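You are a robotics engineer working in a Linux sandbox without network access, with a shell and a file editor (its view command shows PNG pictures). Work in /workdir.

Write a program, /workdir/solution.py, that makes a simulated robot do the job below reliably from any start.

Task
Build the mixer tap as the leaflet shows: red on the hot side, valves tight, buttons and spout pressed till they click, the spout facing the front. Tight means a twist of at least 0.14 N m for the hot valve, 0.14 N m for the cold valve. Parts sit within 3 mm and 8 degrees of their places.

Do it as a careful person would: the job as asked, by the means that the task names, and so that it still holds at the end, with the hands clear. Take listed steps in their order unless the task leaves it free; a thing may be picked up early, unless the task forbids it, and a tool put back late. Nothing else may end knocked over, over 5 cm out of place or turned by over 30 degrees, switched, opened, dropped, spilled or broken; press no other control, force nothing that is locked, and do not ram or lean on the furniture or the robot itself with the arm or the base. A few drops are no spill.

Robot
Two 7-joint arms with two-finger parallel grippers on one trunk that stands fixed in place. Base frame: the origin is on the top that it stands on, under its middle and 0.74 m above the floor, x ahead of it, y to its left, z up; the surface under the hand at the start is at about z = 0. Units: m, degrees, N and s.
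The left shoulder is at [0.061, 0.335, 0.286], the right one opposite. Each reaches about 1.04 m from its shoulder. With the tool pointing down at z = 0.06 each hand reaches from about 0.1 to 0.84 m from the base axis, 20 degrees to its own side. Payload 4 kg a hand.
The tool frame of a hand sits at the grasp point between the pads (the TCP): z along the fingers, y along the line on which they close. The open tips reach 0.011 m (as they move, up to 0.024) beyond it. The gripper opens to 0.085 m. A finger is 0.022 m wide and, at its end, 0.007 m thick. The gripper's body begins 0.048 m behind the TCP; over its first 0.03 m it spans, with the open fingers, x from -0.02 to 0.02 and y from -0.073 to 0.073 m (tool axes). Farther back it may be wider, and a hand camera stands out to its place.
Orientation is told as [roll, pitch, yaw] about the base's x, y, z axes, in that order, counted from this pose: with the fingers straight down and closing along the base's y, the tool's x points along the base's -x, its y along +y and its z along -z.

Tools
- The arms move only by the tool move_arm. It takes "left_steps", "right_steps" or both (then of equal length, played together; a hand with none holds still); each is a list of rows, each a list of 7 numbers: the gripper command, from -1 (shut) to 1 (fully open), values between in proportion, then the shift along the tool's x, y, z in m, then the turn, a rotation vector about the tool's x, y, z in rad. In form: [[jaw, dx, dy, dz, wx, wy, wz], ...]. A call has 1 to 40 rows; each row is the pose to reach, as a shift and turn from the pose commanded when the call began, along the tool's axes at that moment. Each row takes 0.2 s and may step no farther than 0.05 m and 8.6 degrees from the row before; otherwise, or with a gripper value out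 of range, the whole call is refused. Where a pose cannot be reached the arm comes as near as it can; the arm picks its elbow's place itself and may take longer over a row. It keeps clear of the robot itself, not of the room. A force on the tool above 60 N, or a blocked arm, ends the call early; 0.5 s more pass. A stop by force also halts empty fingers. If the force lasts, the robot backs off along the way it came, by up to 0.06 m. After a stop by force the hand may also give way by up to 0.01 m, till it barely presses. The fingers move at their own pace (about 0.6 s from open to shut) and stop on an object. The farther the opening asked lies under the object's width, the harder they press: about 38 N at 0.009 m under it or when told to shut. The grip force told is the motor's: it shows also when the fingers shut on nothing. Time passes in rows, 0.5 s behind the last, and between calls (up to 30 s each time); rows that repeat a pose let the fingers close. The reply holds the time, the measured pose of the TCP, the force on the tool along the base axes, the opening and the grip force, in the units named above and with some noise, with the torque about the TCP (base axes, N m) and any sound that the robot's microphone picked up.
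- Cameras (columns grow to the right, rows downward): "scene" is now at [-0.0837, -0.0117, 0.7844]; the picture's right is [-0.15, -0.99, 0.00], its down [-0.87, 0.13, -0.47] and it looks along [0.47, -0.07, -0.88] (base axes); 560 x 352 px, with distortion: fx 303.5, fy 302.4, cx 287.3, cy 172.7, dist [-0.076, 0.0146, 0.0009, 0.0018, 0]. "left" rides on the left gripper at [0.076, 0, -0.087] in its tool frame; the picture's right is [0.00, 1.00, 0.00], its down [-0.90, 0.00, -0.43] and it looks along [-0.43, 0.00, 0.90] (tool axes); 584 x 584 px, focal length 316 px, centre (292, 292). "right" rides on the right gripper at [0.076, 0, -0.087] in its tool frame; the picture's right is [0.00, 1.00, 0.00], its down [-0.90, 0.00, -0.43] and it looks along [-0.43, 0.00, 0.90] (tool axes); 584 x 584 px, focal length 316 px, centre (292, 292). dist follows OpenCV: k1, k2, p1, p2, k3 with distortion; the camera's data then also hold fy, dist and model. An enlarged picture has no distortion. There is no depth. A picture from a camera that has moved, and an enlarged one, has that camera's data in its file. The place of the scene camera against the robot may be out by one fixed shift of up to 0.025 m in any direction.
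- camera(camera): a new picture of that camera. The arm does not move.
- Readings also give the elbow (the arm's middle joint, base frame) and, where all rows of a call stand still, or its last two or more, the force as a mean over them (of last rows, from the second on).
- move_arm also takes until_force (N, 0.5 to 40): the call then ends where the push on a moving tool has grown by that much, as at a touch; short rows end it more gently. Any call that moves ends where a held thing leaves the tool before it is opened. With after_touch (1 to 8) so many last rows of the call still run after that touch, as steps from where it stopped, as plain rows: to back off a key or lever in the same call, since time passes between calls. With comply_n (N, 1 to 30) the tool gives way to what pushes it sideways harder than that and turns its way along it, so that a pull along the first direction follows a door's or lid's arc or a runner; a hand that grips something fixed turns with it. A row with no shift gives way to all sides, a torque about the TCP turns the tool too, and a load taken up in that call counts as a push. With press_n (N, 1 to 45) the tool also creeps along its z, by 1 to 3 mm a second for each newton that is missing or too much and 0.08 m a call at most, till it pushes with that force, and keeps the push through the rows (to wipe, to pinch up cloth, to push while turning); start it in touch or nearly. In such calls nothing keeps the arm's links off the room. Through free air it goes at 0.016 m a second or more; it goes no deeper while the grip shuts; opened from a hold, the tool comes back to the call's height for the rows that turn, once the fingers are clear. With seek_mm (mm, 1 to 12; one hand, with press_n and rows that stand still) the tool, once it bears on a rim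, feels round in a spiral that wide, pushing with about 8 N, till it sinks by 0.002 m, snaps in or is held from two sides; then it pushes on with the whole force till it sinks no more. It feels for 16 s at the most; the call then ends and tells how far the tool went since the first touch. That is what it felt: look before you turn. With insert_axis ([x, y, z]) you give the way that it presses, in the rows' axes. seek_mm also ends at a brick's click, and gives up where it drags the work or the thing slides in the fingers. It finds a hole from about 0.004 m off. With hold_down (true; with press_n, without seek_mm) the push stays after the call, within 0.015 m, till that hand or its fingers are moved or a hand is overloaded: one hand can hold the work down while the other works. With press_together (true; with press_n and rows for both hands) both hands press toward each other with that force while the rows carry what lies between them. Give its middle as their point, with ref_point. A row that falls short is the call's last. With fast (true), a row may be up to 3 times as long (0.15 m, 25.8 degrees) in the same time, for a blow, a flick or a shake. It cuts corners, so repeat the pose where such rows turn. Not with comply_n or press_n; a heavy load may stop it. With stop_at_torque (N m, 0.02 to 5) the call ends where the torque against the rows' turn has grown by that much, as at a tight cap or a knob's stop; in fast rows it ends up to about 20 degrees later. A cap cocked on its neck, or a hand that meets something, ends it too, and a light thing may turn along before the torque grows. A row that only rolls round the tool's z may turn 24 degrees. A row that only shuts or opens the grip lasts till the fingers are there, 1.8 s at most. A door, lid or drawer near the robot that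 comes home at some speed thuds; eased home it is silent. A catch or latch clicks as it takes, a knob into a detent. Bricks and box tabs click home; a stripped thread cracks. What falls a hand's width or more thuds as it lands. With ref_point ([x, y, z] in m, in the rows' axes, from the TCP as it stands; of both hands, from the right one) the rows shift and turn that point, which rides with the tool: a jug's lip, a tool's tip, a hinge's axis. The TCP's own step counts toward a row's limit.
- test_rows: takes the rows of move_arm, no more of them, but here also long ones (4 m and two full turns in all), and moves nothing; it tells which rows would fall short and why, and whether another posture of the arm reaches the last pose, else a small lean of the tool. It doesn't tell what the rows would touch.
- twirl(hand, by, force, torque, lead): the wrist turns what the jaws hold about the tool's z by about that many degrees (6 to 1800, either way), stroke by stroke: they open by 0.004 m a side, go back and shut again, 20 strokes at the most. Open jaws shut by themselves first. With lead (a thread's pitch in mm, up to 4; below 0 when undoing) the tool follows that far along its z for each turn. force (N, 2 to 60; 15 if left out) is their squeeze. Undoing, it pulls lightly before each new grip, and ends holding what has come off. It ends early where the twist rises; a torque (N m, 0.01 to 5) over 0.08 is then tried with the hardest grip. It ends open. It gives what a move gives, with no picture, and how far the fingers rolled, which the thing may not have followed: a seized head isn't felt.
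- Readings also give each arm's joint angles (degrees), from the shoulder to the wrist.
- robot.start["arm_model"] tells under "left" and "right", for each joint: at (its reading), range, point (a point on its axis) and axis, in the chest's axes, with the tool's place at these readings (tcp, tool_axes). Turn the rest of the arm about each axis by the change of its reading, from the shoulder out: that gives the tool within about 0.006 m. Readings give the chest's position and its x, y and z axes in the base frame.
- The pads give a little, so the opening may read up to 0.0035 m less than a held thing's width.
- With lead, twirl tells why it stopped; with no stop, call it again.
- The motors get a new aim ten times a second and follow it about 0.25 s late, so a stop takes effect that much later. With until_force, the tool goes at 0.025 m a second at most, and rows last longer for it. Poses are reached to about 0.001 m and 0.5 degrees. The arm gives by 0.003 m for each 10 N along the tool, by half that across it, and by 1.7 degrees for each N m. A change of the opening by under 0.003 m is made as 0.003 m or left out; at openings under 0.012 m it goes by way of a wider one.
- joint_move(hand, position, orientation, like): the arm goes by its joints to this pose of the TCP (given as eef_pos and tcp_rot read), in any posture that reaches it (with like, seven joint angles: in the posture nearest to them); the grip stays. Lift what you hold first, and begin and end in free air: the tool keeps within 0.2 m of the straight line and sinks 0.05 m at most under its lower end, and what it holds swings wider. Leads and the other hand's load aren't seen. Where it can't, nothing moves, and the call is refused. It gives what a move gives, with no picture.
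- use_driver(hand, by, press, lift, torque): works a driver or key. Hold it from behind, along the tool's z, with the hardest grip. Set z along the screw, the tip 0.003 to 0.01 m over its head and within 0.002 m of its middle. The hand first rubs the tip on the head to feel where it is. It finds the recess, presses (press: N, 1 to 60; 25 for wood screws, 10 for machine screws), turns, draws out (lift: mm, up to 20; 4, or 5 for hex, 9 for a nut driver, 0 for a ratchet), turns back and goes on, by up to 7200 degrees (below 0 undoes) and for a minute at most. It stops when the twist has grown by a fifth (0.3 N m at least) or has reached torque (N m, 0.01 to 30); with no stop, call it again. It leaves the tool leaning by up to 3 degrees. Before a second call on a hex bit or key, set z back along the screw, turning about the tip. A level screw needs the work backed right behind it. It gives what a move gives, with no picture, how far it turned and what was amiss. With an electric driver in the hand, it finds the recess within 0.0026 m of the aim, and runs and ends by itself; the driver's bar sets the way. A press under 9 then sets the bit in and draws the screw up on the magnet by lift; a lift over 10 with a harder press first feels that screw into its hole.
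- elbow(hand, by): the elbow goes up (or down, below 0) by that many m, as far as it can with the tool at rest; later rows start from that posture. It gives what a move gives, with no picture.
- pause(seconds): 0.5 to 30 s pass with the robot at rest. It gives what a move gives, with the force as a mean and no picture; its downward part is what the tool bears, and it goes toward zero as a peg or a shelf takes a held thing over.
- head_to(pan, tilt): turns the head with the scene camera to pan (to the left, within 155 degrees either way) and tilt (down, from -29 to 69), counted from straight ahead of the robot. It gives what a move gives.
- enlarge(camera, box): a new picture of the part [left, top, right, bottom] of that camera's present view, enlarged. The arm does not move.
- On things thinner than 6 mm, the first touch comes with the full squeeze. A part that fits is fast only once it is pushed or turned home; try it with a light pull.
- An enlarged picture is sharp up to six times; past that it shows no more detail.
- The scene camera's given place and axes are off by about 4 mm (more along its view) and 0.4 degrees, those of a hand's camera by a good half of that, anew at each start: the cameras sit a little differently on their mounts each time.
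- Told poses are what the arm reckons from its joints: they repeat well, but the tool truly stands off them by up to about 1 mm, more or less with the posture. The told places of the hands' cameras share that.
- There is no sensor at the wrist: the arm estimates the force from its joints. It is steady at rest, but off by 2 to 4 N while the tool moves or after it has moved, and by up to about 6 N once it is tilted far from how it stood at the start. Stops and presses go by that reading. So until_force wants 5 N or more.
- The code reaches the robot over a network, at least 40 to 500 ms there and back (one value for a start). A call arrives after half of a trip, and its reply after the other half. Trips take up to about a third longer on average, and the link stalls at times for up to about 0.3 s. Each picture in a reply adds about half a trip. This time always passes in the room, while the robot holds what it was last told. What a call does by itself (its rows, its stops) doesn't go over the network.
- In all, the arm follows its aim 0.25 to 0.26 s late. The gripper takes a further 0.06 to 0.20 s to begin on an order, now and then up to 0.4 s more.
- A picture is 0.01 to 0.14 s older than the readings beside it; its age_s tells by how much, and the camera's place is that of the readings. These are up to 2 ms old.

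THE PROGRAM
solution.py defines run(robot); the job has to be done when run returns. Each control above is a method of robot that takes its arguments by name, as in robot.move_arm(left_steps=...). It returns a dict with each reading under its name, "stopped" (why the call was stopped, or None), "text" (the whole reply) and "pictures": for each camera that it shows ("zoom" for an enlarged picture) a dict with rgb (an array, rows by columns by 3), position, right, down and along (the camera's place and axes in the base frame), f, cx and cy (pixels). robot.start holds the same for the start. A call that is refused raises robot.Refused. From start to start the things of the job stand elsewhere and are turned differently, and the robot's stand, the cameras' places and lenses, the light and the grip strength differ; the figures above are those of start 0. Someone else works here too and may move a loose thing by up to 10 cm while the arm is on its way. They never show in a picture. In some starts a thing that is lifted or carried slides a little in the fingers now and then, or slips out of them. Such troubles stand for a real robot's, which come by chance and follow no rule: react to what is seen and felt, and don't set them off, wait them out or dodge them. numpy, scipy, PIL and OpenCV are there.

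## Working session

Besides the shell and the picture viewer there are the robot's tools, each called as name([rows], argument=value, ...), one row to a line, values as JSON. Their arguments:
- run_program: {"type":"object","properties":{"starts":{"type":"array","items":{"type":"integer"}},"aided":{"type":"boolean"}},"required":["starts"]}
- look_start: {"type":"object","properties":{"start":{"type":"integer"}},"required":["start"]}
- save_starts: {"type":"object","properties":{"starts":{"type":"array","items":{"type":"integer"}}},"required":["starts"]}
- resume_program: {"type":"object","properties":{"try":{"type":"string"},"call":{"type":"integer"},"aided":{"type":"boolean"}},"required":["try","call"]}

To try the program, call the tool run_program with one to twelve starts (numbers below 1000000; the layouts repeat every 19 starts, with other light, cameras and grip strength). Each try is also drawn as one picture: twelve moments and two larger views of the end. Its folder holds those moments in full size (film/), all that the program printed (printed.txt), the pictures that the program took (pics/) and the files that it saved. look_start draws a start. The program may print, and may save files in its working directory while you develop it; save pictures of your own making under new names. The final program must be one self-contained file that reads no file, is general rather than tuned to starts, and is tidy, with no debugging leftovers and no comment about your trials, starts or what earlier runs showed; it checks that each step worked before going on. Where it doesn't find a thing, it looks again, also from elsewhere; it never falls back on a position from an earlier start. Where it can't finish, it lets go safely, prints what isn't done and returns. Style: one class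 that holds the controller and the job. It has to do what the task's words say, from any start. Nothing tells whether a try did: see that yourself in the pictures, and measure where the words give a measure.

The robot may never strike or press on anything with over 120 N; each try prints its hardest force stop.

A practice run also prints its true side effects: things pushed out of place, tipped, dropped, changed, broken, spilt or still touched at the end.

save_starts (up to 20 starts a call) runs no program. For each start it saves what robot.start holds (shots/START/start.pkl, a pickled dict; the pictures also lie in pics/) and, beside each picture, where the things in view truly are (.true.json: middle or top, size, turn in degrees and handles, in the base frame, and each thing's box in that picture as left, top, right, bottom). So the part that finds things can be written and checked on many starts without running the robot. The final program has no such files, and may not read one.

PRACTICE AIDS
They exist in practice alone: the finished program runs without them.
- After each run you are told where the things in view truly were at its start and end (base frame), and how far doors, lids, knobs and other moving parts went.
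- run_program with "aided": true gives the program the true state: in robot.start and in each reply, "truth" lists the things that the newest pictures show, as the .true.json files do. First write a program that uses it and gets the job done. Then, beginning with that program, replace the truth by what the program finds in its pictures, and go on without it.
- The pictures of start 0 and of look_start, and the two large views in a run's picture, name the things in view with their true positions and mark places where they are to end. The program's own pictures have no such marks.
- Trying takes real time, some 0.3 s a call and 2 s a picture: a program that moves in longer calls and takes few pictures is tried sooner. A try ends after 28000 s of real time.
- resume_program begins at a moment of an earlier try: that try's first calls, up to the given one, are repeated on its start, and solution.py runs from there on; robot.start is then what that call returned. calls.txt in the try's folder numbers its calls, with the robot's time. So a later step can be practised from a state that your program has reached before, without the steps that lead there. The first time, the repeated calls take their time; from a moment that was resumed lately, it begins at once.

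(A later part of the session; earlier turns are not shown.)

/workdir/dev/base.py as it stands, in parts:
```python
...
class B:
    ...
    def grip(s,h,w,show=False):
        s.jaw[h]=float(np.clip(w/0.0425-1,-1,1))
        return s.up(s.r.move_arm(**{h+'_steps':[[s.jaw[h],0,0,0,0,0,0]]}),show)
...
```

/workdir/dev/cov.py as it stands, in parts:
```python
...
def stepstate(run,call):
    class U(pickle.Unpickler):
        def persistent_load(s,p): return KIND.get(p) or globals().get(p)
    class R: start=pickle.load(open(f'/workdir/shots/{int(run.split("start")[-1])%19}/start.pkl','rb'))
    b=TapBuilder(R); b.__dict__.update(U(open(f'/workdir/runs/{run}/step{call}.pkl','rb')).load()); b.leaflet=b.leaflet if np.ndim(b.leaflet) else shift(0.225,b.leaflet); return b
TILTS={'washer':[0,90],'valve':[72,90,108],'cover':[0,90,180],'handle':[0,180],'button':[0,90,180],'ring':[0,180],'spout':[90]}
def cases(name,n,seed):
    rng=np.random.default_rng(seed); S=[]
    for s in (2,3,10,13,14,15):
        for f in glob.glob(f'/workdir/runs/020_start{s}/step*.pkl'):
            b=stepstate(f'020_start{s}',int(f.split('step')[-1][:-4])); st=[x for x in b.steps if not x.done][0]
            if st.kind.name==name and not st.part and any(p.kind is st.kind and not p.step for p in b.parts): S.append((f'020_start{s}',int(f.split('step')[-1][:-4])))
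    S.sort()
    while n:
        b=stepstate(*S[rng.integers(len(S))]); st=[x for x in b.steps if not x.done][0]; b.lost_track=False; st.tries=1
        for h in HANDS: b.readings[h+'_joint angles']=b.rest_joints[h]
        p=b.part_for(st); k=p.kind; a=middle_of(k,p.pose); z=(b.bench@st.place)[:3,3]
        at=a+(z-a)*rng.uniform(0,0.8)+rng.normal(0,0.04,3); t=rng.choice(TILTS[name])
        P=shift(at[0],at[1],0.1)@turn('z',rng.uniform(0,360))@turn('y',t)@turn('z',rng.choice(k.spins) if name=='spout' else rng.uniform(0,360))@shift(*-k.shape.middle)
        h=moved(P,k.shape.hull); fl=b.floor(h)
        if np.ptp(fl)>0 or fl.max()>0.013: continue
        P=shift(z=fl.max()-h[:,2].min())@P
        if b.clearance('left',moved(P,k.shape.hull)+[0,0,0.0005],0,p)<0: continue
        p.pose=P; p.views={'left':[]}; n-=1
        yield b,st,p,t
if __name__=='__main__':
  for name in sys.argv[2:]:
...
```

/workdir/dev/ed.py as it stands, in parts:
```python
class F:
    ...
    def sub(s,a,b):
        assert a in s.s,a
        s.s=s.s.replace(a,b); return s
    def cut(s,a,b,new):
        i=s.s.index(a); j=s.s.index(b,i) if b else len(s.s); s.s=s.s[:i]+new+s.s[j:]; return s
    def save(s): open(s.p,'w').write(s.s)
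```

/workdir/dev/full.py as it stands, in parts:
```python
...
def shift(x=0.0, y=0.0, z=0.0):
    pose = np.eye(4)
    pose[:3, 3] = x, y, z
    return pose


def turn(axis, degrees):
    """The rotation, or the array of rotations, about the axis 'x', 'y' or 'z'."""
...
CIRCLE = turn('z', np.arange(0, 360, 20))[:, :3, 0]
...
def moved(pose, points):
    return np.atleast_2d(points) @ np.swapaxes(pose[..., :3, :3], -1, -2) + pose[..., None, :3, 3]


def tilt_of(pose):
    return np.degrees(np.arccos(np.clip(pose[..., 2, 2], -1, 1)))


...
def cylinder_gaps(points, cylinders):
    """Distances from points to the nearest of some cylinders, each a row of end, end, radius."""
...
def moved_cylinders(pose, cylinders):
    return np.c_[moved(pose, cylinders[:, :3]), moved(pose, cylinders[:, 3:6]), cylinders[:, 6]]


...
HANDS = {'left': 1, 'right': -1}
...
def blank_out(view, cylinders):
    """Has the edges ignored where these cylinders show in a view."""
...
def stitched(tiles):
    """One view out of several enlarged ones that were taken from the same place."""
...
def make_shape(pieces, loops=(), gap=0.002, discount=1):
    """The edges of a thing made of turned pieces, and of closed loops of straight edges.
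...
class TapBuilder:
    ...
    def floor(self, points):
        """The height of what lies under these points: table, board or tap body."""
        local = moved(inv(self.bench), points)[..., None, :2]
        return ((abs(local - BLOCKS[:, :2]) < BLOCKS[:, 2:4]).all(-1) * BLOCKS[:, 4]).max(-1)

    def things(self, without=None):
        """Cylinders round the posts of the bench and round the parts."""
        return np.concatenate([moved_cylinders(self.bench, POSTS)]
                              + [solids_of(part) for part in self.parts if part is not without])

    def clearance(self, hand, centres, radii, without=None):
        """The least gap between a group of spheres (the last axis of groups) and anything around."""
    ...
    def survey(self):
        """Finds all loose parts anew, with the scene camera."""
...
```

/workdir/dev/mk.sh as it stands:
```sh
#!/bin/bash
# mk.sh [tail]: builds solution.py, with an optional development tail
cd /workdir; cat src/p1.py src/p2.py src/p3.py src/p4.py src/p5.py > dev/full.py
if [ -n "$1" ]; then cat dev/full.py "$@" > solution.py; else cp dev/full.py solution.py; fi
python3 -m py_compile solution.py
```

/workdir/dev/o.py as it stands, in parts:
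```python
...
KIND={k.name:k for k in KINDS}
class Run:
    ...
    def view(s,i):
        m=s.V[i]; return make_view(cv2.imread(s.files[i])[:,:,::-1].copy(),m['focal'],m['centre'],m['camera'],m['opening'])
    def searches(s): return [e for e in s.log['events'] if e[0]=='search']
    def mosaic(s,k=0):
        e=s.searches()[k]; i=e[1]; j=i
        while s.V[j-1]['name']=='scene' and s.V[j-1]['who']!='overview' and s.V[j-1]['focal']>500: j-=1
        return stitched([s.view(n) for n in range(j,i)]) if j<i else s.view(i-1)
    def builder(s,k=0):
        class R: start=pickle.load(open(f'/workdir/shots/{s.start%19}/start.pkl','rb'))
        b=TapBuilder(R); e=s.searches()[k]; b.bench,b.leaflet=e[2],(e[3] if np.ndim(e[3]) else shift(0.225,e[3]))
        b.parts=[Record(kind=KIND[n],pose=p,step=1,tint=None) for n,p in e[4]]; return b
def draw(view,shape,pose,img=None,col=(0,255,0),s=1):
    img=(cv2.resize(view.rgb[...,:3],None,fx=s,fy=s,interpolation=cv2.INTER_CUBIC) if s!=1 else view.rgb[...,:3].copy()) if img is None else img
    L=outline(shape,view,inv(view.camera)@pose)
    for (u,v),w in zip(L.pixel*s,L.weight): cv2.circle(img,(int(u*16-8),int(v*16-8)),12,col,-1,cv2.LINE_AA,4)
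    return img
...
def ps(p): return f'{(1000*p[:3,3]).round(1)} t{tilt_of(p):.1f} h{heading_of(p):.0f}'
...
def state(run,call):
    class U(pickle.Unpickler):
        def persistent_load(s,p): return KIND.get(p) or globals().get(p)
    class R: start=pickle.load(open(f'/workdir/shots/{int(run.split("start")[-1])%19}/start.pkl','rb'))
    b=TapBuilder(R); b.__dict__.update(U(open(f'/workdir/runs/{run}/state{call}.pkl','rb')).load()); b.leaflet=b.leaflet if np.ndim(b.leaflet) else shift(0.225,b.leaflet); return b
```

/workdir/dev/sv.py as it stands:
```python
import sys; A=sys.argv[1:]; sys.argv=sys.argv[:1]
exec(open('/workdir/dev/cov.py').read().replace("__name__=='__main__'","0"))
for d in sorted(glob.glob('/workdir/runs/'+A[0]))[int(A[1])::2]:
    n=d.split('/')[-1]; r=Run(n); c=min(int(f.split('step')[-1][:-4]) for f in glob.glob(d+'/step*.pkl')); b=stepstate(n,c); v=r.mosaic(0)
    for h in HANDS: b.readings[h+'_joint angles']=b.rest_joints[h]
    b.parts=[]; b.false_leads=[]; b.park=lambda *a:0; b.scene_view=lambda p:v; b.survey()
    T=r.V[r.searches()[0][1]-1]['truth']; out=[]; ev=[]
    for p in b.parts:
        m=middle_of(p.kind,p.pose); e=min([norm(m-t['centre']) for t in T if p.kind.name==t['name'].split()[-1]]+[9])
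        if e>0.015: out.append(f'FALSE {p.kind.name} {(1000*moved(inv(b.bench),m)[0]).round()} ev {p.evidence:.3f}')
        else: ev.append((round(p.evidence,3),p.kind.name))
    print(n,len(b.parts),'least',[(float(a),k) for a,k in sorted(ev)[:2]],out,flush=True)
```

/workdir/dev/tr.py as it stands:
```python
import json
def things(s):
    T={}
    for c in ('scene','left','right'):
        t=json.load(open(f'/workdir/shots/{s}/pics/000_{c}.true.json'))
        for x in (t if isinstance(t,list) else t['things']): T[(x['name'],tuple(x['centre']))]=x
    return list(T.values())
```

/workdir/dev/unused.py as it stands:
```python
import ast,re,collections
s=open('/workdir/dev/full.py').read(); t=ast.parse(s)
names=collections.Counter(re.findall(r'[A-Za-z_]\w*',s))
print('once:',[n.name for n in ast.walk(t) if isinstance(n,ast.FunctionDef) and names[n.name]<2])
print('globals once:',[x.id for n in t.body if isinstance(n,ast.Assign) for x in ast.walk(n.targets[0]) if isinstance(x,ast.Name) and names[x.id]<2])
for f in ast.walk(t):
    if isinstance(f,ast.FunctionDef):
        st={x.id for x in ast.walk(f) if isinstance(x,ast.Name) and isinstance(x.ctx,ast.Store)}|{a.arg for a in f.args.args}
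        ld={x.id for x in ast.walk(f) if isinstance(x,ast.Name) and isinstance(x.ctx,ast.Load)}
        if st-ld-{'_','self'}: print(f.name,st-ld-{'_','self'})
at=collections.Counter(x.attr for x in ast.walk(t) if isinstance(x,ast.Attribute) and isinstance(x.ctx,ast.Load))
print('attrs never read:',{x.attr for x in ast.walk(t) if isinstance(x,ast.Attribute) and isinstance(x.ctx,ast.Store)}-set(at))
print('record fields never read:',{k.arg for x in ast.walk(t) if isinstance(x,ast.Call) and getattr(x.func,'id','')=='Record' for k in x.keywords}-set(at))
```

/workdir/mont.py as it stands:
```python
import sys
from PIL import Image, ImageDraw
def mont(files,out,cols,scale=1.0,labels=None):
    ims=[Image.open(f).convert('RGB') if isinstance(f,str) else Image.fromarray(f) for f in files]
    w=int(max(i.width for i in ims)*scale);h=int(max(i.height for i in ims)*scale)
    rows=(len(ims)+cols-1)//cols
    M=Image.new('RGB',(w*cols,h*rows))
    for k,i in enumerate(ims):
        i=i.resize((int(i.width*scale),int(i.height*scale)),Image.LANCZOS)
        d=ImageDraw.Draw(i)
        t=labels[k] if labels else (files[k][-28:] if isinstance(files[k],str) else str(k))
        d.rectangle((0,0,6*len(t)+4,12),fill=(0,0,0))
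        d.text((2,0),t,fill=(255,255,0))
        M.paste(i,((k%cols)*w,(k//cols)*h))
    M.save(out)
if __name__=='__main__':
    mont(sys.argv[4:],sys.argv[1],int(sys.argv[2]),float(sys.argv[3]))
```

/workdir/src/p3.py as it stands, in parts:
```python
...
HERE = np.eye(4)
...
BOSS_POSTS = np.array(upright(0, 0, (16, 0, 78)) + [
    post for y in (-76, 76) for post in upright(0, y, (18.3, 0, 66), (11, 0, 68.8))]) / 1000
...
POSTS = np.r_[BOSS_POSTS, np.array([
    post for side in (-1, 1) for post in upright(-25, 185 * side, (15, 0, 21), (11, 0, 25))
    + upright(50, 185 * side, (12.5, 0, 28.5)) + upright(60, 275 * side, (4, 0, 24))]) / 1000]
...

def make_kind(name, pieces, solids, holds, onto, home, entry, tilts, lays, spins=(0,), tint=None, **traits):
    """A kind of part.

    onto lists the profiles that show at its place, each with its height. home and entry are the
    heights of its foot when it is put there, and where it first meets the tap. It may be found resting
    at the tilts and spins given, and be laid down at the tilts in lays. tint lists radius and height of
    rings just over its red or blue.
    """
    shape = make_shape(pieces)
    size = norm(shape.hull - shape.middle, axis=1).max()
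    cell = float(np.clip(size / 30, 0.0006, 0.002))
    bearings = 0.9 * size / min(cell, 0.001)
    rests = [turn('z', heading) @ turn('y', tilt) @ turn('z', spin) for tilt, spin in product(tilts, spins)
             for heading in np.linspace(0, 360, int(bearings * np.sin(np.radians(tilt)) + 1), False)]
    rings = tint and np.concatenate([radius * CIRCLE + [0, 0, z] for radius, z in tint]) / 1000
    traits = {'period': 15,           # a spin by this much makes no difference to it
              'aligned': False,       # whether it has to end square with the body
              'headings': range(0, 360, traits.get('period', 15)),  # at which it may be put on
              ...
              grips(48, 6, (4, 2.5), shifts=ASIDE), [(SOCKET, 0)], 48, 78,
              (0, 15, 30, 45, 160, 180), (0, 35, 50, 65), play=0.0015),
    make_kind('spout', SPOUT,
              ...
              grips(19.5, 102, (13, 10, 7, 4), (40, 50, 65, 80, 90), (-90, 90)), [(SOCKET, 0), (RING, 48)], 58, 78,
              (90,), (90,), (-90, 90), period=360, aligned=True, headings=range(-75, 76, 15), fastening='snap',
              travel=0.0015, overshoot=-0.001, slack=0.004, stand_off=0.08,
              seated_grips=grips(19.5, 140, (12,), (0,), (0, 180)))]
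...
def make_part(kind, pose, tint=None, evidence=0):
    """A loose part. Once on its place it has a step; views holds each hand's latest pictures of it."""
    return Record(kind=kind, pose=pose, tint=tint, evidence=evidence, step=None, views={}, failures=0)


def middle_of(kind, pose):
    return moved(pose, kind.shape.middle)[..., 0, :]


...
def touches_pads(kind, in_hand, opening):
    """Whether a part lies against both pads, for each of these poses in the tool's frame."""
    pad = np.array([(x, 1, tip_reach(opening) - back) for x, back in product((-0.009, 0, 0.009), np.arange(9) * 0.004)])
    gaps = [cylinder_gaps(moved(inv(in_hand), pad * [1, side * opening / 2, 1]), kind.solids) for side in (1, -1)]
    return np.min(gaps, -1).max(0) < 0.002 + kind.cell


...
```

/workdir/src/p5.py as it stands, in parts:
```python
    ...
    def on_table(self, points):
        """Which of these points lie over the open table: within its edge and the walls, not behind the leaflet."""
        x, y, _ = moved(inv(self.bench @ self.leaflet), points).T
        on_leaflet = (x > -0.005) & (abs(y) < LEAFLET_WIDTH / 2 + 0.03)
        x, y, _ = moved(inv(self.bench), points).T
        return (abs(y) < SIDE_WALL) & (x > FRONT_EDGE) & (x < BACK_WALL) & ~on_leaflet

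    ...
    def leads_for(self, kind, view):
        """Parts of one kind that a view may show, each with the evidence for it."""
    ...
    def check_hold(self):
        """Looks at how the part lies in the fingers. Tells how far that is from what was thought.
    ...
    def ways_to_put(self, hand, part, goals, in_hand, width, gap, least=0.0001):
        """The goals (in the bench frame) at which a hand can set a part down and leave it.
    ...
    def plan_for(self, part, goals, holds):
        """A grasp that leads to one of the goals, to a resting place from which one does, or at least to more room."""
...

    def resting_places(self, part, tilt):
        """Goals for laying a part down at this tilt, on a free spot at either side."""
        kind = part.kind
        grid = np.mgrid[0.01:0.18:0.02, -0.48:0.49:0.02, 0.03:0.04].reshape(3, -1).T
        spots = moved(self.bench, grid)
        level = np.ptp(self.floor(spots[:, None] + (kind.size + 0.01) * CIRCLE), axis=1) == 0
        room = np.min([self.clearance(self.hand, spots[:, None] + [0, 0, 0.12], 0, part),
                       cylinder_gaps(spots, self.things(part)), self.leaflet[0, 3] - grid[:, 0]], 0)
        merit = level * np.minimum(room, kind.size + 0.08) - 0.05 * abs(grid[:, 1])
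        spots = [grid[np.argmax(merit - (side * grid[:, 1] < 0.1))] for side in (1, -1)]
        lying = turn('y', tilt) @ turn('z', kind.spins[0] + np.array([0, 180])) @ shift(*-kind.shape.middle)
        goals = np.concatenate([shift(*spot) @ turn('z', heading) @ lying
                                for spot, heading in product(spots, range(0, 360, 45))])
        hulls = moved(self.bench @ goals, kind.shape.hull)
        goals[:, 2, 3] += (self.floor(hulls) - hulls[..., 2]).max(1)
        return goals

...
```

View /workdir/v/a.png

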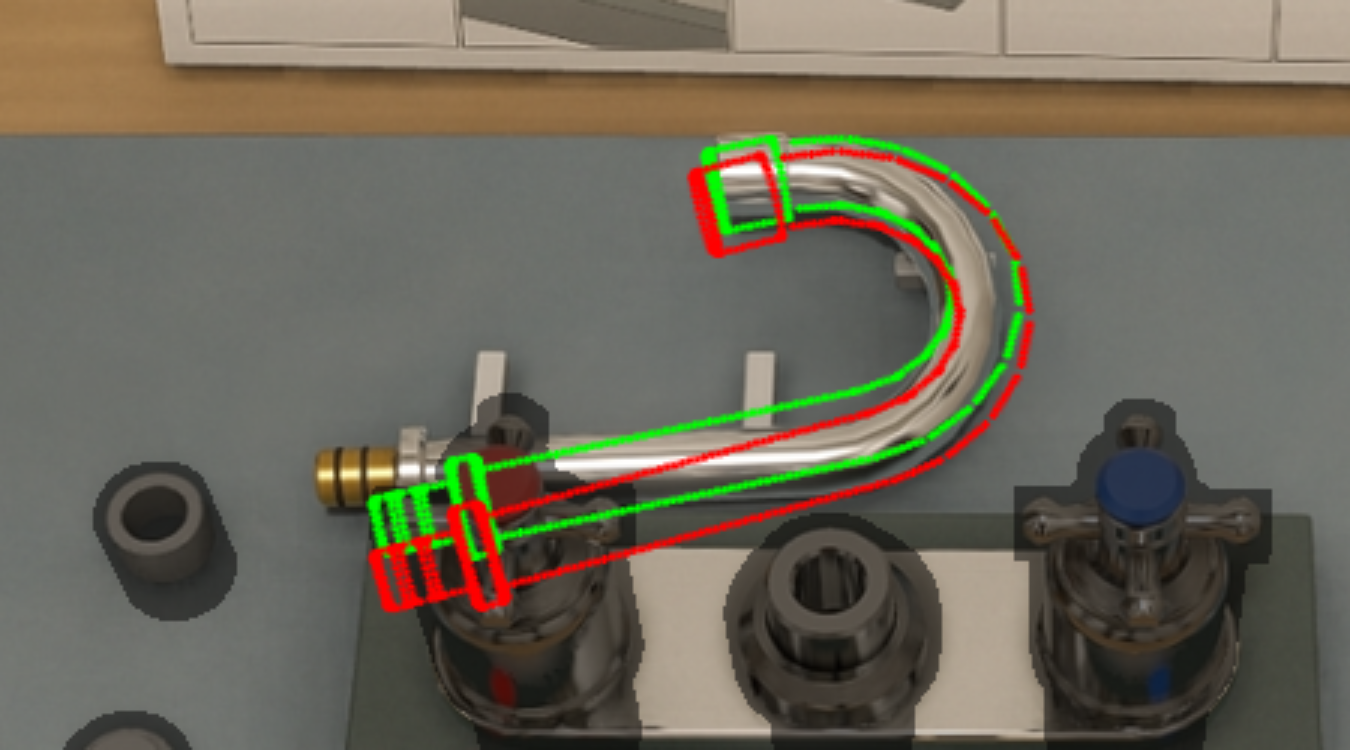

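```bash
cd /workdir; export OPENBLAS_NUM_THREADS=1; cat > dev/a7.py <<'EOF'
import sys; A=sys.argv[1:]; sys.argv=sys.argv[:1]
exec(open('/workdir/dev/o.py').read())
K=KIND['spout']; K.shape.discount=float(A[0]); rows=[]
for d in sorted(glob.glob('/workdir/runs/02[0-4]_*')):
    n=d.split('/')[-1]; r=Run(n); fs=glob.glob(d+'/state*.pkl'); seen=set()
    if not fs: continue
    b=state(n,int(fs[0].split('state')[-1][:-4]))
    for k,e in enumerate(r.searches()):
        m=r.V[e[1]-1]
        if m['name']!='scene' or not m['truth'] or any(nm=='spout' for nm,p in e[4]): continue
        T=[t for t in m['truth'] if t['name']=='spout']
        if not T: continue
        key=str(np.round(T[0]['centre'],2))
        if key in seen: continue
        seen.add(key); v=r.mosaic(k)
        for h in HANDS: b.readings[h+'_joint angles']=b.rest_joints[h]
        b.parts=[make_part(KIND[nm],p) for nm,p in e[4]]; b.false_leads=[]
        blank_out(v,np.r_[moved_cylinders(b.bench,BOSS_POSTS),b.things()[len(POSTS):]])
        L=[(p.evidence,norm(middle_of(K,p.pose)-T[0]['centre'])) for p in b.leads_for(K,v)]
        good=max([l for l in L if l[1]<0.025],default=(-1,1)); bad=max([l for l in L if l[1]>=0.025],default=(-1,1))
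        print(n,k,'true %.3f err %.0f false %.3f'%(good[0],1000*good[1],bad[0]),flush=True)
EOF
python3 dev/a7.py 1 > /tmp/d1.txt & python3 dev/a7.py 0.5 > /tmp/d2.txt; wait; paste /tmp/d1.txt <(cut -d' ' -f3- /tmp/d2.txt)
```

```text
020_start10 0 true 0.057 err 4 false 0.014	true 0.059 err 4 false 0.015
020_start15 0 true 0.147 err 8 false 0.020	true 0.151 err 8 false 0.027
020_start17 0 true 0.151 err 7 false 0.010	true 0.155 err 7 false 0.011
020_start18 0 true 0.147 err 3 false 0.004	true 0.149 err 3 false 0.003
020_start3 0 true 0.156 err 8 false 0.021	true 0.161 err 8 false 0.023
020_start4 0 true 0.147 err 5 false 0.018	true 0.150 err 5 false 0.018
020_start5 0 true 0.159 err 7 false 0.011	true 0.162 err 7 false 0.010
020_start6 0 true 0.154 err 6 false 0.028	true 0.158 err 6 false 0.036
020_start7 0 true 0.110 err 5 false 0.021	true 0.168 err 7 false 0.020
021_start19 0 true 0.051 err 8 false 0.022	true 0.154 err 5 false 0.023
021_start20 0 true 0.147 err 8 false 0.025	true 0.150 err 8 false 0.025
021_start24 0 true 0.161 err 6 false 0.016	true 0.165 err 6 false 0.020
021_start26 0 true 0.147 err 7 false 0.019	true 0.151 err 7 false 0.021
021_start30 0 true 0.156 err 7 false 0.012	true 0.156 err 7 false 0.012Traceback (most recent call last):
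  File "/workdir/dev/a7.py", line 16, in <module>
    for h in HANDS: b.readings[h+'_joint angles']=b.rest_joints[h]
                                                  ~~~~~~~~~~~~~^^^
KeyError: 'right'
Traceback (most recent call last):
  File "/workdir/dev/a7.py", line 16, in <module>
    for h in HANDS: b.readings[h+'_joint angles']=b.rest_joints[h]
                                                  ~~~~~~~~~~~~~^^^
KeyError: 'right'
```

```bash
cd /workdir; export OPENBLAS_NUM_THREADS=1; sed -i "s/fs=glob.glob(d+'\/state\*.pkl')/fs=sorted(glob.glob(d+'\/state*.pkl'),key=lambda f:-int(f.split('state')[-1][:-4]))/; s/    for k,e in enumerate(r.searches()):/    if len(b.rest_joints)<2: continue\n&/" dev/a7.py; sed -i "s/02\[0-4\]_/02[1-4]_/" dev/a7.py; python3 dev/a7.py 1 > /tmp/d1.txt & python3 dev/a7.py 0.5 > /tmp/d2.txt; wait; paste /tmp/d1.txt <(cut -d' ' -f3- /tmp/d2.txt) | tail -n +6
```

```text
021_start35 0 true 0.074 err 4 false 0.029	true 0.076 err 4 false 0.030
021_start37 0 true 0.151 err 7 false 0.002	true 0.153 err 7 false 0.003
023_start17 0 true 0.152 err 7 false 0.003	true 0.156 err 7 false 0.005
023_start18 0 true 0.143 err 3 false 0.010	true 0.145 err 3 false 0.008
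023_start35 0 true 0.146 err 7 false 0.030	true 0.148 err 7 false 0.030
023_start4 0 true 0.145 err 6 false 0.018	true 0.148 err 6 false 0.018
023_start5 0 true 0.157 err 6 false 0.018	true 0.161 err 6 false 0.018
023_start6 0 true 0.155 err 4 false 0.029	true 0.160 err 4 false 0.037
023_start7 0 true 0.159 err 7 false 0.023	true 0.164 err 7 false 0.023
023_start88 0 true 0.157 err 4 false 0.023	true 0.159 err 4 false 0.024
024_start17 0 true 0.152 err 7 false 0.011	true 0.155 err 7 false 0.007
024_start35 0 true 0.144 err 7 false 0.031	true 0.146 err 7 false 0.031
024_start5 0 true 0.157 err 6 false 0.018	true 0.161 err 6 false 0.018
024_start6 0 true 0.156 err 7 false 0.026	true 0.160 err 7 false 0.035
024_start6 3 true 0.076 err 1 false 0.028	true 0.086 err 4 false 0.040
024_start6 21 true 0.155 err 7 false -0.003	true 0.158 err 7 false 0.021
```

```bash
cd /workdir/dev; export OPENBLAS_NUM_THREADS=1; cat > e1.py <<'EOF'
from ed import F
f=F('src/p3.py')
f.sub("spins=(0,), tint=None, **traits):","spins=(0,), tint=None, discount=1,\n              **traits):")
f.sub("shape = make_shape(pieces)\n","shape = make_shape(pieces, discount=discount)\n")
f.sub("(90,), (90,), (-90, 90), period=360, aligned=True, headings=range(-75, 76, 15), fastening='snap',\n              travel=0.0015, overshoot=-0.001, slack=0.004, stand_off=0.08,",
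"(90,), (90,), (-90, 90), discount=0.5, period=360, aligned=True, headings=range(-75, 76, 15),\n              fastening='snap', travel=0.0015, overshoot=-0.001, slack=0.004, stand_off=0.08,")
f.save()
f=F('src/p5.py')
f.cut("    def resting_places(self","        lying = turn(",'''    def resting_places(self, part, tilt):
        """Goals for laying a part down at this tilt, on a new and free spot in each quarter of the table."""
        kind = part.kind
        grid = np.mgrid[0.01:0.32:0.02, -0.48:0.49:0.02, 0.03:0.04].reshape(3, -1).T
        spots = moved(self.bench, grid)
        level = np.ptp(self.floor(spots[:, None] + (kind.size + 0.01) * CIRCLE), axis=1) == 0
        fresh = norm(spots - middle_of(kind, part.pose), axis=1) > 0.08 * (abs(tilt_of(part.pose) - tilt) < 10)
        room = np.minimum(self.clearance(self.hand, spots[:, None] + [0, 0, 0.12], 0, part),
                          cylinder_gaps(spots, self.things(part)))
        merit = (level & fresh & self.on_table(spots + [kind.size + 0.03, 0, 0])) * np.minimum(room, kind.size + 0.08)
        spots = [grid[np.argmax(merit - 0.05 * abs(grid[:, 1]) - (side * grid[:, 1] < 0.1) - (far != (grid[:, 0] > 0.2)))]
                 for side, far in product((1, -1), (False, True))]
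''')
f.save()
EOF
cat ed.py; python3 e1.py; cd ..; sed -n '/def resting_places/,/return goals/p' src/p5.py
```

```text
class F:
    def __init__(s,p): s.p='/workdir/'+p; s.s=open(s.p).read()
    def sub(s,a,b):
        assert a in s.s,a
        s.s=s.s.replace(a,b); return s
    def cut(s,a,b,new):
        i=s.s.index(a); j=s.s.index(b,i) if b else len(s.s); s.s=s.s[:i]+new+s.s[j:]; return s
    def save(s): open(s.p,'w').write(s.s)
    def resting_places(self, part, tilt):
        """Goals for laying a part down at this tilt, on a new and free spot in each quarter of the table."""
        kind = part.kind
        grid = np.mgrid[0.01:0.32:0.02, -0.48:0.49:0.02, 0.03:0.04].reshape(3, -1).T
        spots = moved(self.bench, grid)
        level = np.ptp(self.floor(spots[:, None] + (kind.size + 0.01) * CIRCLE), axis=1) == 0
        fresh = norm(spots - middle_of(kind, part.pose), axis=1) > 0.08 * (abs(tilt_of(part.pose) - tilt) < 10)
        room = np.minimum(self.clearance(self.hand, spots[:, None] + [0, 0, 0.12], 0, part),
                          cylinder_gaps(spots, self.things(part)))
        merit = (level & fresh & self.on_table(spots + [kind.size + 0.03, 0, 0])) * np.minimum(room, kind.size + 0.08)
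        spots = [grid[np.argmax(merit - 0.05 * abs(grid[:, 1]) - (side * grid[:, 1] < 0.1) - (far != (grid[:, 0] > 0.2)))]
                 for side, far in product((1, -1), (False, True))]
        lying = turn('y', tilt) @ turn('z', kind.spins[0] + np.array([0, 180])) @ shift(*-kind.shape.middle)
        goals = np.concatenate([shift(*spot) @ turn('z', heading) @ lying
                                for spot, heading in product(spots, range(0, 360, 45))])
        hulls = moved(self.bench @ goals, kind.shape.hull)
        goals[:, 2, 3] += (self.floor(hulls) - hulls[..., 2]).max(1)
        return goals
```

```bash
cd /workdir/dev; export OPENBLAS_NUM_THREADS=1; cat > e1.py <<'EOF'
from ed import F
f=F('src/p5.py')
f.cut("        merit = (level & fresh","        lying = turn(",'''        fit_to_use = level & fresh & self.on_table(spots + [kind.size + 0.03, 0, 0])
        merit = fit_to_use * np.minimum(room, kind.size + 0.08) - 0.05 * abs(grid[:, 1])
        spots = [grid[np.argmax(merit + (side * grid[:, 1] > 0.1) + (end * (grid[:, 0] - 0.2) > 0))]
                 for side, end in product((1, -1), repeat=2)]
''').sub("fit_to_use","usable")
f.save()
EOF
python3 e1.py; cd ..; cat > dev/a8.py <<'EOF'
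import sys; A=sys.argv[1:]; sys.argv=sys.argv[:1]; __name__='x'
exec(open('/workdir/dev/cov.py').read())
def chain(b,st,p):
    out=[]
    for i in range(4):
        t=time.time(); plan=b.plan_for(p,st.goals,p.kind.grips)
        if not plan: out.append('NONE'); break
        if plan.goals is st.goals: out.append('ok'); break
        ends,hovers,joints,strain=b.ways_to_put(plan.hand,p,plan.goals,inv(plan.grip.tool),plan.grip.width,0.004)
        e=ends[strain.argmin()]; tl=tilt_of(e); m=middle_of(p.kind,e)
        out.append(f'{plan.hand[0]}{180-tilt_of(plan.grip.tool):.0f}>t{tl:.0f}@{(1000*(m-b.bench[:3,3]))[:2].round()} {time.time()-t:.0f}s')
        if 1<tl<80: e=shift(m[0],m[1],b.floor(m)[0])
        p.pose=e
    return out
if A[0]=='case':
    b=stepstate('024_start5',497); st=[x for x in b.steps if not x.done][0]; p=[p for p in b.parts if not p.step and p.kind is st.kind][0]
    for h in HANDS: b.readings[h+'_joint angles']=b.rest_joints[h]
    p.pose=shift(.326,-.339,.014)@turn('y',180); p.views={'left':[]}; print(chain(b,st,p))
else:
  for name in A[1:]:
    TILTS[name]=[180] if name!='washer' else [90]
    for b,st,p,t in cases(name,int(A[0]),2): print(name,(1000*moved(inv(b.bench),middle_of(p.kind,p.pose))[0]).round(),chain(b,st,p),flush=True)
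EOF
(python3 dev/a8.py case; python3 dev/a8.py 5 ring button) > /tmp/c1.txt 2>&1 & python3 dev/a8.py 4 handle cover > /tmp/c2.txt 2>&1; wait; cat /tmp/c1.txt /tmp/c2.txt
```

```text
['r160>t180@[ 231. -360.] 10s', 'r180>t180@[ 311. -359.] 11s', 'r160>t180@[ 231. -360.] 10s', 'r180>t180@[ 311. -359.] 10s']
ring [ 108. -186.   19.] ['r115>t65@[ 150. -140.] 52s', 'ok']
ring [ 148. -113.   19.] ['r115>t65@[ 150. -140.] 47s', 'ok']
ring [108. -81.  19.] ['l115>t65@[ 150. -140.] 56s', 'ok']
ring [130. -99.  19.] ['l115>t65@[ 150. -140.] 50s', 'ok']
ring [ 120. -157.   19.] ['r115>t65@[ 150. -140.] 43s', 'ok']
button [ 145. -275.   18.] ['r115>t90@[ 212. -359.] 32s', 'ok']
button [ 89. 221.  18.] ['l115>t90@[231. 259.] 28s', 'ok']
button [109. 224.  18.] ['l115>t90@[231. 259.] 26s', 'ok']
button [  59. -121.   18.] ['r180>t180@[ 230. -320.] 7s', 'r180>t180@[ 310. -320.] 7s', 'r115>t90@[ 230. -320.] 29s', 'ok']
button [ 144. -253.   18.] ['l115>t90@[230. 340.] 26s', 'ok']
handle [ -39. -232.   21.] ['r180>t180@[ 211. -380.] 6s', 'l125>t75@[249. 320.] 21s', 'ok']
handle [  92. -168.   21.] ['r135>t75@[ 211. -380.] 21s', 'ok']
handle [134. 159.  21.] ['l115>t65@[ 10. 380.] 24s', 'ok']
handle [ 14. 207.  21.] ['l180>t180@[249. 320.] 4s', 'l180>t180@[309. 381.] 6s', 'l125>t75@[  9. 380.] 20s', 'ok']
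cover [ -9. 258.  36.] ['l135>t90@[   8. -440.] 22s', 'ok']
cover [  2. 265.  36.] ['l135>t90@[   8. -440.] 19s', 'ok']
cover [ -14. -245.   36.] ['r115>t90@[ 250. -340.] 26s', 'ok']
cover [  9. 237.  36.] ['r125>t90@[ 130. -400.] 17s', 'ok']
```

```bash
cd /workdir/dev; export OPENBLAS_NUM_THREADS=1; cat > e1.py <<'EOF'
from ed import F
f=F('src/p3.py')
f.sub("(0, 15, 30, 45, 160, 180), (0, 35, 50, 65), play=0.0015)","(0, 15, 30, 45, 90, 135, 160, 180), (0, 35, 50, 65, 90), play=0.0015)")
f.save()
EOF
python3 e1.py; cd ..; python3 dev/a8.py case & 
cat > dev/h6.py <<'EOF'
# replays check_hold
import sys; A=sys.argv[1:]; sys.argv=sys.argv[:1]
exec(open('/workdir/dev/o.py').read())
import collections; E=collections.defaultdict(list)
for d in sorted(sum((glob.glob('/workdir/runs/'+g) for g in A[0].split(',')),[]))[int(A[1])::2]:
    n=d.split('/')[-1]; r=Run(n); b=r.builder()
    for e in r.log['events']:
        if e[0]!='hold' or e[1]>=len(r.V): continue
        i=e[1]; m=r.V[i]; k=KIND[e[2]]
        if m['who']!='check_hold' or 'found' not in m: continue
        b.tool=lambda h=None:m['tool']; b.opening=lambda h=None:m['opening']; b.close_up=lambda *a:r.view(i)
        j=i+2
        while j<len(r.V) and r.V[j]['name']=='scene' and r.V[j]['focal']>500 and 'found' in r.V[j]: j+=1
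        b.scene_view=lambda *a:stitched([r.view(q) for q in range(i+2,j)])
        b.held=Record(part=make_part(k,HERE),in_hand=e[3],as_taken=e[4],in_sight=False); b.check_hold()
        new=m['tool']@b.held.in_hand; old=m['found'][1]; dd=norm(middle_of(k,new)-middle_of(k,old))
        ok=touches_pads(k,b.held.in_hand[None],m['opening'])[0]; E[k.name].append(ok)
        if dd>0.001 or not ok:
            T=[t for t in m['truth'] or [] if k.name==t['name'].split()[-1]]; er=lambda p:round(1000*min([norm(middle_of(k,p)-t['centre']) for t in T]+[9]),1)
            print(n,i,k.name,'old err',er(old),'new err',er(new),'pads',ok,flush=True)
print({k:(sum(v),len(v)) for k,v in E.items()})
EOF
python3 dev/h6.py '024_*' 0; wait
```

```text
024_start17 126 button old err 1.9 new err 1.4 pads True
024_start17 147 button old err 26.3 new err 1.2 pads True
024_start17 148 button old err 22.1 new err 22.1 pads False
024_start17 149 button old err 20.8 new err 21.3 pads False
024_start17 151 button old err 21.1 new err 21.1 pads False
024_start17 152 button old err 30.9 new err 32.0 pads False
024_start17 153 button old err 31.0 new err 31.2 pads False
024_start17 155 button old err 33.9 new err 30.3 pads False
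024_start88 26 washer old err 1.8 new err 1.8 pads True
024_start88 53 cover old err 3.1 new err 2.1 pads True
{'washer': (np.int64(19), 19), 'valve': (np.int64(21), 21), 'cover': (np.int64(19), 19), 'handle': (np.int64(21), 21), 'button': (np.int64(21), 27), 'ring': (np.int64(45), 45), 'spout': (np.int64(10), 10)}
['r135>t90@[ 150. -140.] 90s', 'ok']
```

```bash
cd /workdir; export OPENBLAS_NUM_THREADS=1; python3 dev/h6.py '024_*,021_*' 1 > /tmp/h1.txt 2>&1 & python3 dev/h6.py '021_*' 0; wait; cat /tmp/h1.txt
```

```text
021_start19 32 washer old err 1.6 new err 1.0 pads True
021_start19 34 washer old err 1.0 new err 0.8 pads True
021_start19 121 ring old err 1.4 new err 0.4 pads True
021_start31 83 button old err 2.4 new err 1.4 pads True
{'washer': (np.int64(36), 36), 'valve': (np.int64(36), 36), 'cover': (np.int64(36), 36), 'handle': (np.int64(36), 36), 'button': (np.int64(38), 38), 'ring': (np.int64(18), 18), 'spout': (np.int64(21), 21)}
021_start25 79 button old err 3.0 new err 1.4 pads True
021_start27 69 button old err 2.0 new err 1.0 pads True
021_start27 84 ring old err 1.5 new err 0.9 pads True
021_start30 40 valve old err 1.0 new err 0.8 pads True
021_start37 54 cover old err 1.8 new err 1.5 pads True
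021_start37 89 ring old err 2.2 new err 1.4 pads True
024_start35 45 valve old err 2.0 new err 1.1 pads True
024_start6 96 cover old err 1.9 new err 0.6 pads True
{'washer': (np.int64(50), 50), 'valve': (np.int64(48), 48), 'cover': (np.int64(49), 49), 'handle': (np.int64(42), 42), 'button': (np.int64(47), 47), 'ring': (np.int64(21), 21), 'spout': (np.int64(24), 24)}
```

```bash
cd /workdir; export OPENBLAS_NUM_THREADS=1; (python3 dev/sv.py '020_*' 0; python3 dev/a2.py '024_*' 0) > /tmp/h1.txt 2>&1 & (python3 dev/sv.py '020_*' 1;  python3 dev/a2.py '024_*' 1) > /tmp/h2.txt 2>&1; wait; cat /tmp/h1.txt /tmp/h2.txt
```

```text
020_start10 12 least [(0.043, 'handle'), (0.051, 'button')] []
020_start14 12 least [(0.038, 'handle'), (0.049, 'button')] []
020_start17 12 least [(0.052, 'button'), (0.058, 'button')] []
020_start2 12 least [(0.022, 'handle'), (0.05, 'button')] []
020_start4 12 least [(0.044, 'handle'), (0.048, 'button')] []
020_start6 12 least [(0.05, 'button'), (0.057, 'handle')] []
024_start17 1 12 14s []
024_start17 2 7 16s ['faint handle t13 0.041']
024_start17 3 5 9s []
024_start17 4 3 4s ['faint button t90 0.036']
024_start17 5 2 4s []
024_start17 6 1 2s []
024_start5 1 10 10s ['faint button t0 0.048']
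024_start5 2 5 6s ['faint button t0 0.048']
024_start5 3 2 2s []
024_start5 4 2 2s []
024_start5 5 2 3s []
024_start5 6 2 5s []
024_start5 7 2 4s []
024_start5 8 1 2s []
020_start13 12 least [(0.032, 'handle'), (0.05, 'button')] []
020_start15 12 least [(0.056, 'button'), (0.057, 'button')] ['FALSE handle [ 118. -226.   21.] ev 0.014']
020_start18 12 least [(0.032, 'handle'), (0.049, 'button')] []
020_start3 12 least [(0.049, 'button'), (0.049, 'handle')] []
020_start5 12 least [(0.047, 'button'), (0.059, 'button')] []
020_start7 12 least [(0.049, 'button'), (0.057, 'handle')] []
024_start35 1 2 4s []
024_start6 1 11 14s []
024_start6 2 8 14s ['faint handle t0 0.035']
024_start6 3 1 2s []
024_start6 21 1 2s []
```

```bash
cd /workdir; export OPENBLAS_NUM_THREADS=1; dev/mk.sh; awk 'length>120' dev/full.py; python3 dev/unused.py; diff -r src src_bak22 | grep -c '^[<>]'; cat > dev/a9.py <<'EOF'
import sys; A=sys.argv[1:]; sys.argv=sys.argv[:1]
exec(open('/workdir/dev/cov.py').read().replace("__name__=='__main__'","0"))
n=A[0]; d='/workdir/runs/'+n; r=Run(n); c=min(int(f.split('step')[-1][:-4]) for f in glob.glob(d+'/step*.pkl')); b=stepstate(n,c); v=r.mosaic(0)
for h in HANDS: b.readings[h+'_joint angles']=b.rest_joints[h]
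b.parts=[]; b.false_leads=[]; b.park=lambda *a:0; b.scene_view=lambda p:v
L=b.leads_for
def lf(kind,view):
    for p in L(kind,view):
        if kind.name=='handle': print('  lead',ps(inv(b.bench)@p.pose),round(p.evidence,3))
        yield p
b.leads_for=lf; b.survey()
for t in r.V[r.searches()[0][1]-1]['truth']:
    if 'handle' in t['name']: print(t['name'],(1000*moved(inv(b.bench),np.array(t['centre']))[0]).round(),t['tilt'])
im=v.rgb[...,:3].copy()
for p in b.parts: draw(v,p.kind.shape,p.pose,im)
save(im[100:600,250:1500],'a')
EOF
python3 dev/a9.py 020_start15
```

```text
once: ['__init__']
globals once: []
attrs never read: set()
record fields never read: {None}
55
  lead [ 114.1 -325.6   11.8] t0.0 h58 0.074
  lead [-32.3 180.6  20.8] t0.0 h58 0.017
  lead [ -64.6 -352.7   35.3] t151.0 h8 0.014
  lead [ -4.4 287.6  29.8] t180.0 h-24 -0.001
  lead [-51.9  85.3  74.1] t149.6 h-119 0.003
  lead [  58.5 -193.6   25.2] t45.5 h103 0.008
  lead [ 118.1 -226.3   11.8] t0.0 h43 0.014
  lead [-51.9  85.3  74.1] t149.6 h-119 0.003
  lead [197.3 312.9  21.5] t47.3 h-147 0.012
  lead [-262.6  576.6   13. ] t44.6 h166 0.003
  lead [402.4 248.4  12.4] t42.9 h13 -0.0
  lead [344.6 555.8  26.3] t147.4 h77 0.004
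  lead [-286.9  132.8    7.3] t30.6 h104 -0.01
cross handle [202. 304.  16.] 32
cross handle [ 112. -325.   21.] 0
```

View /workdir/v/a.png

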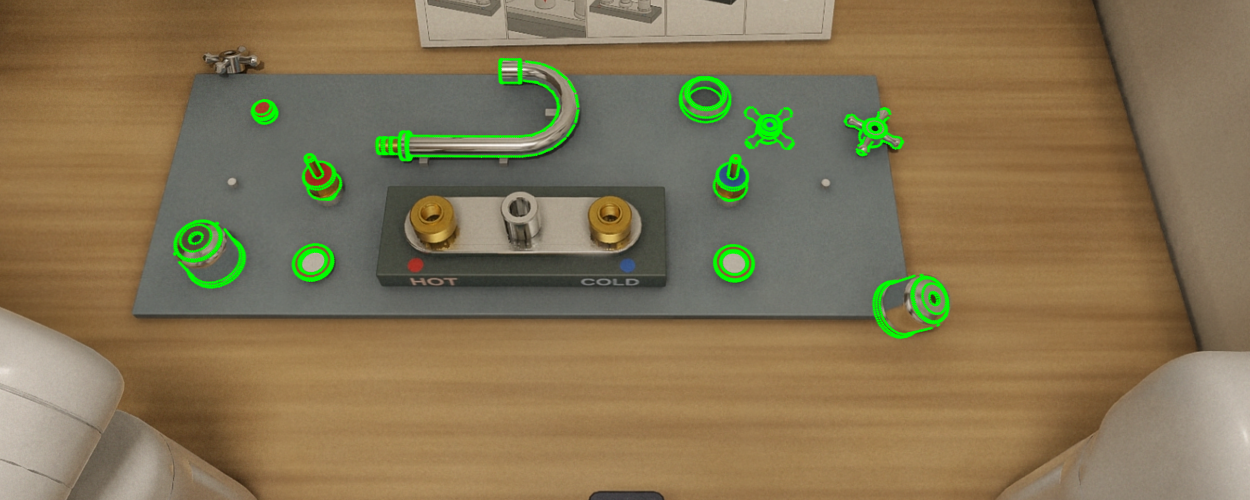

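```bash
cd /workdir; cp -r src src_bak23; dev/mk.sh dev/log.py
```

```text
(no output)
```

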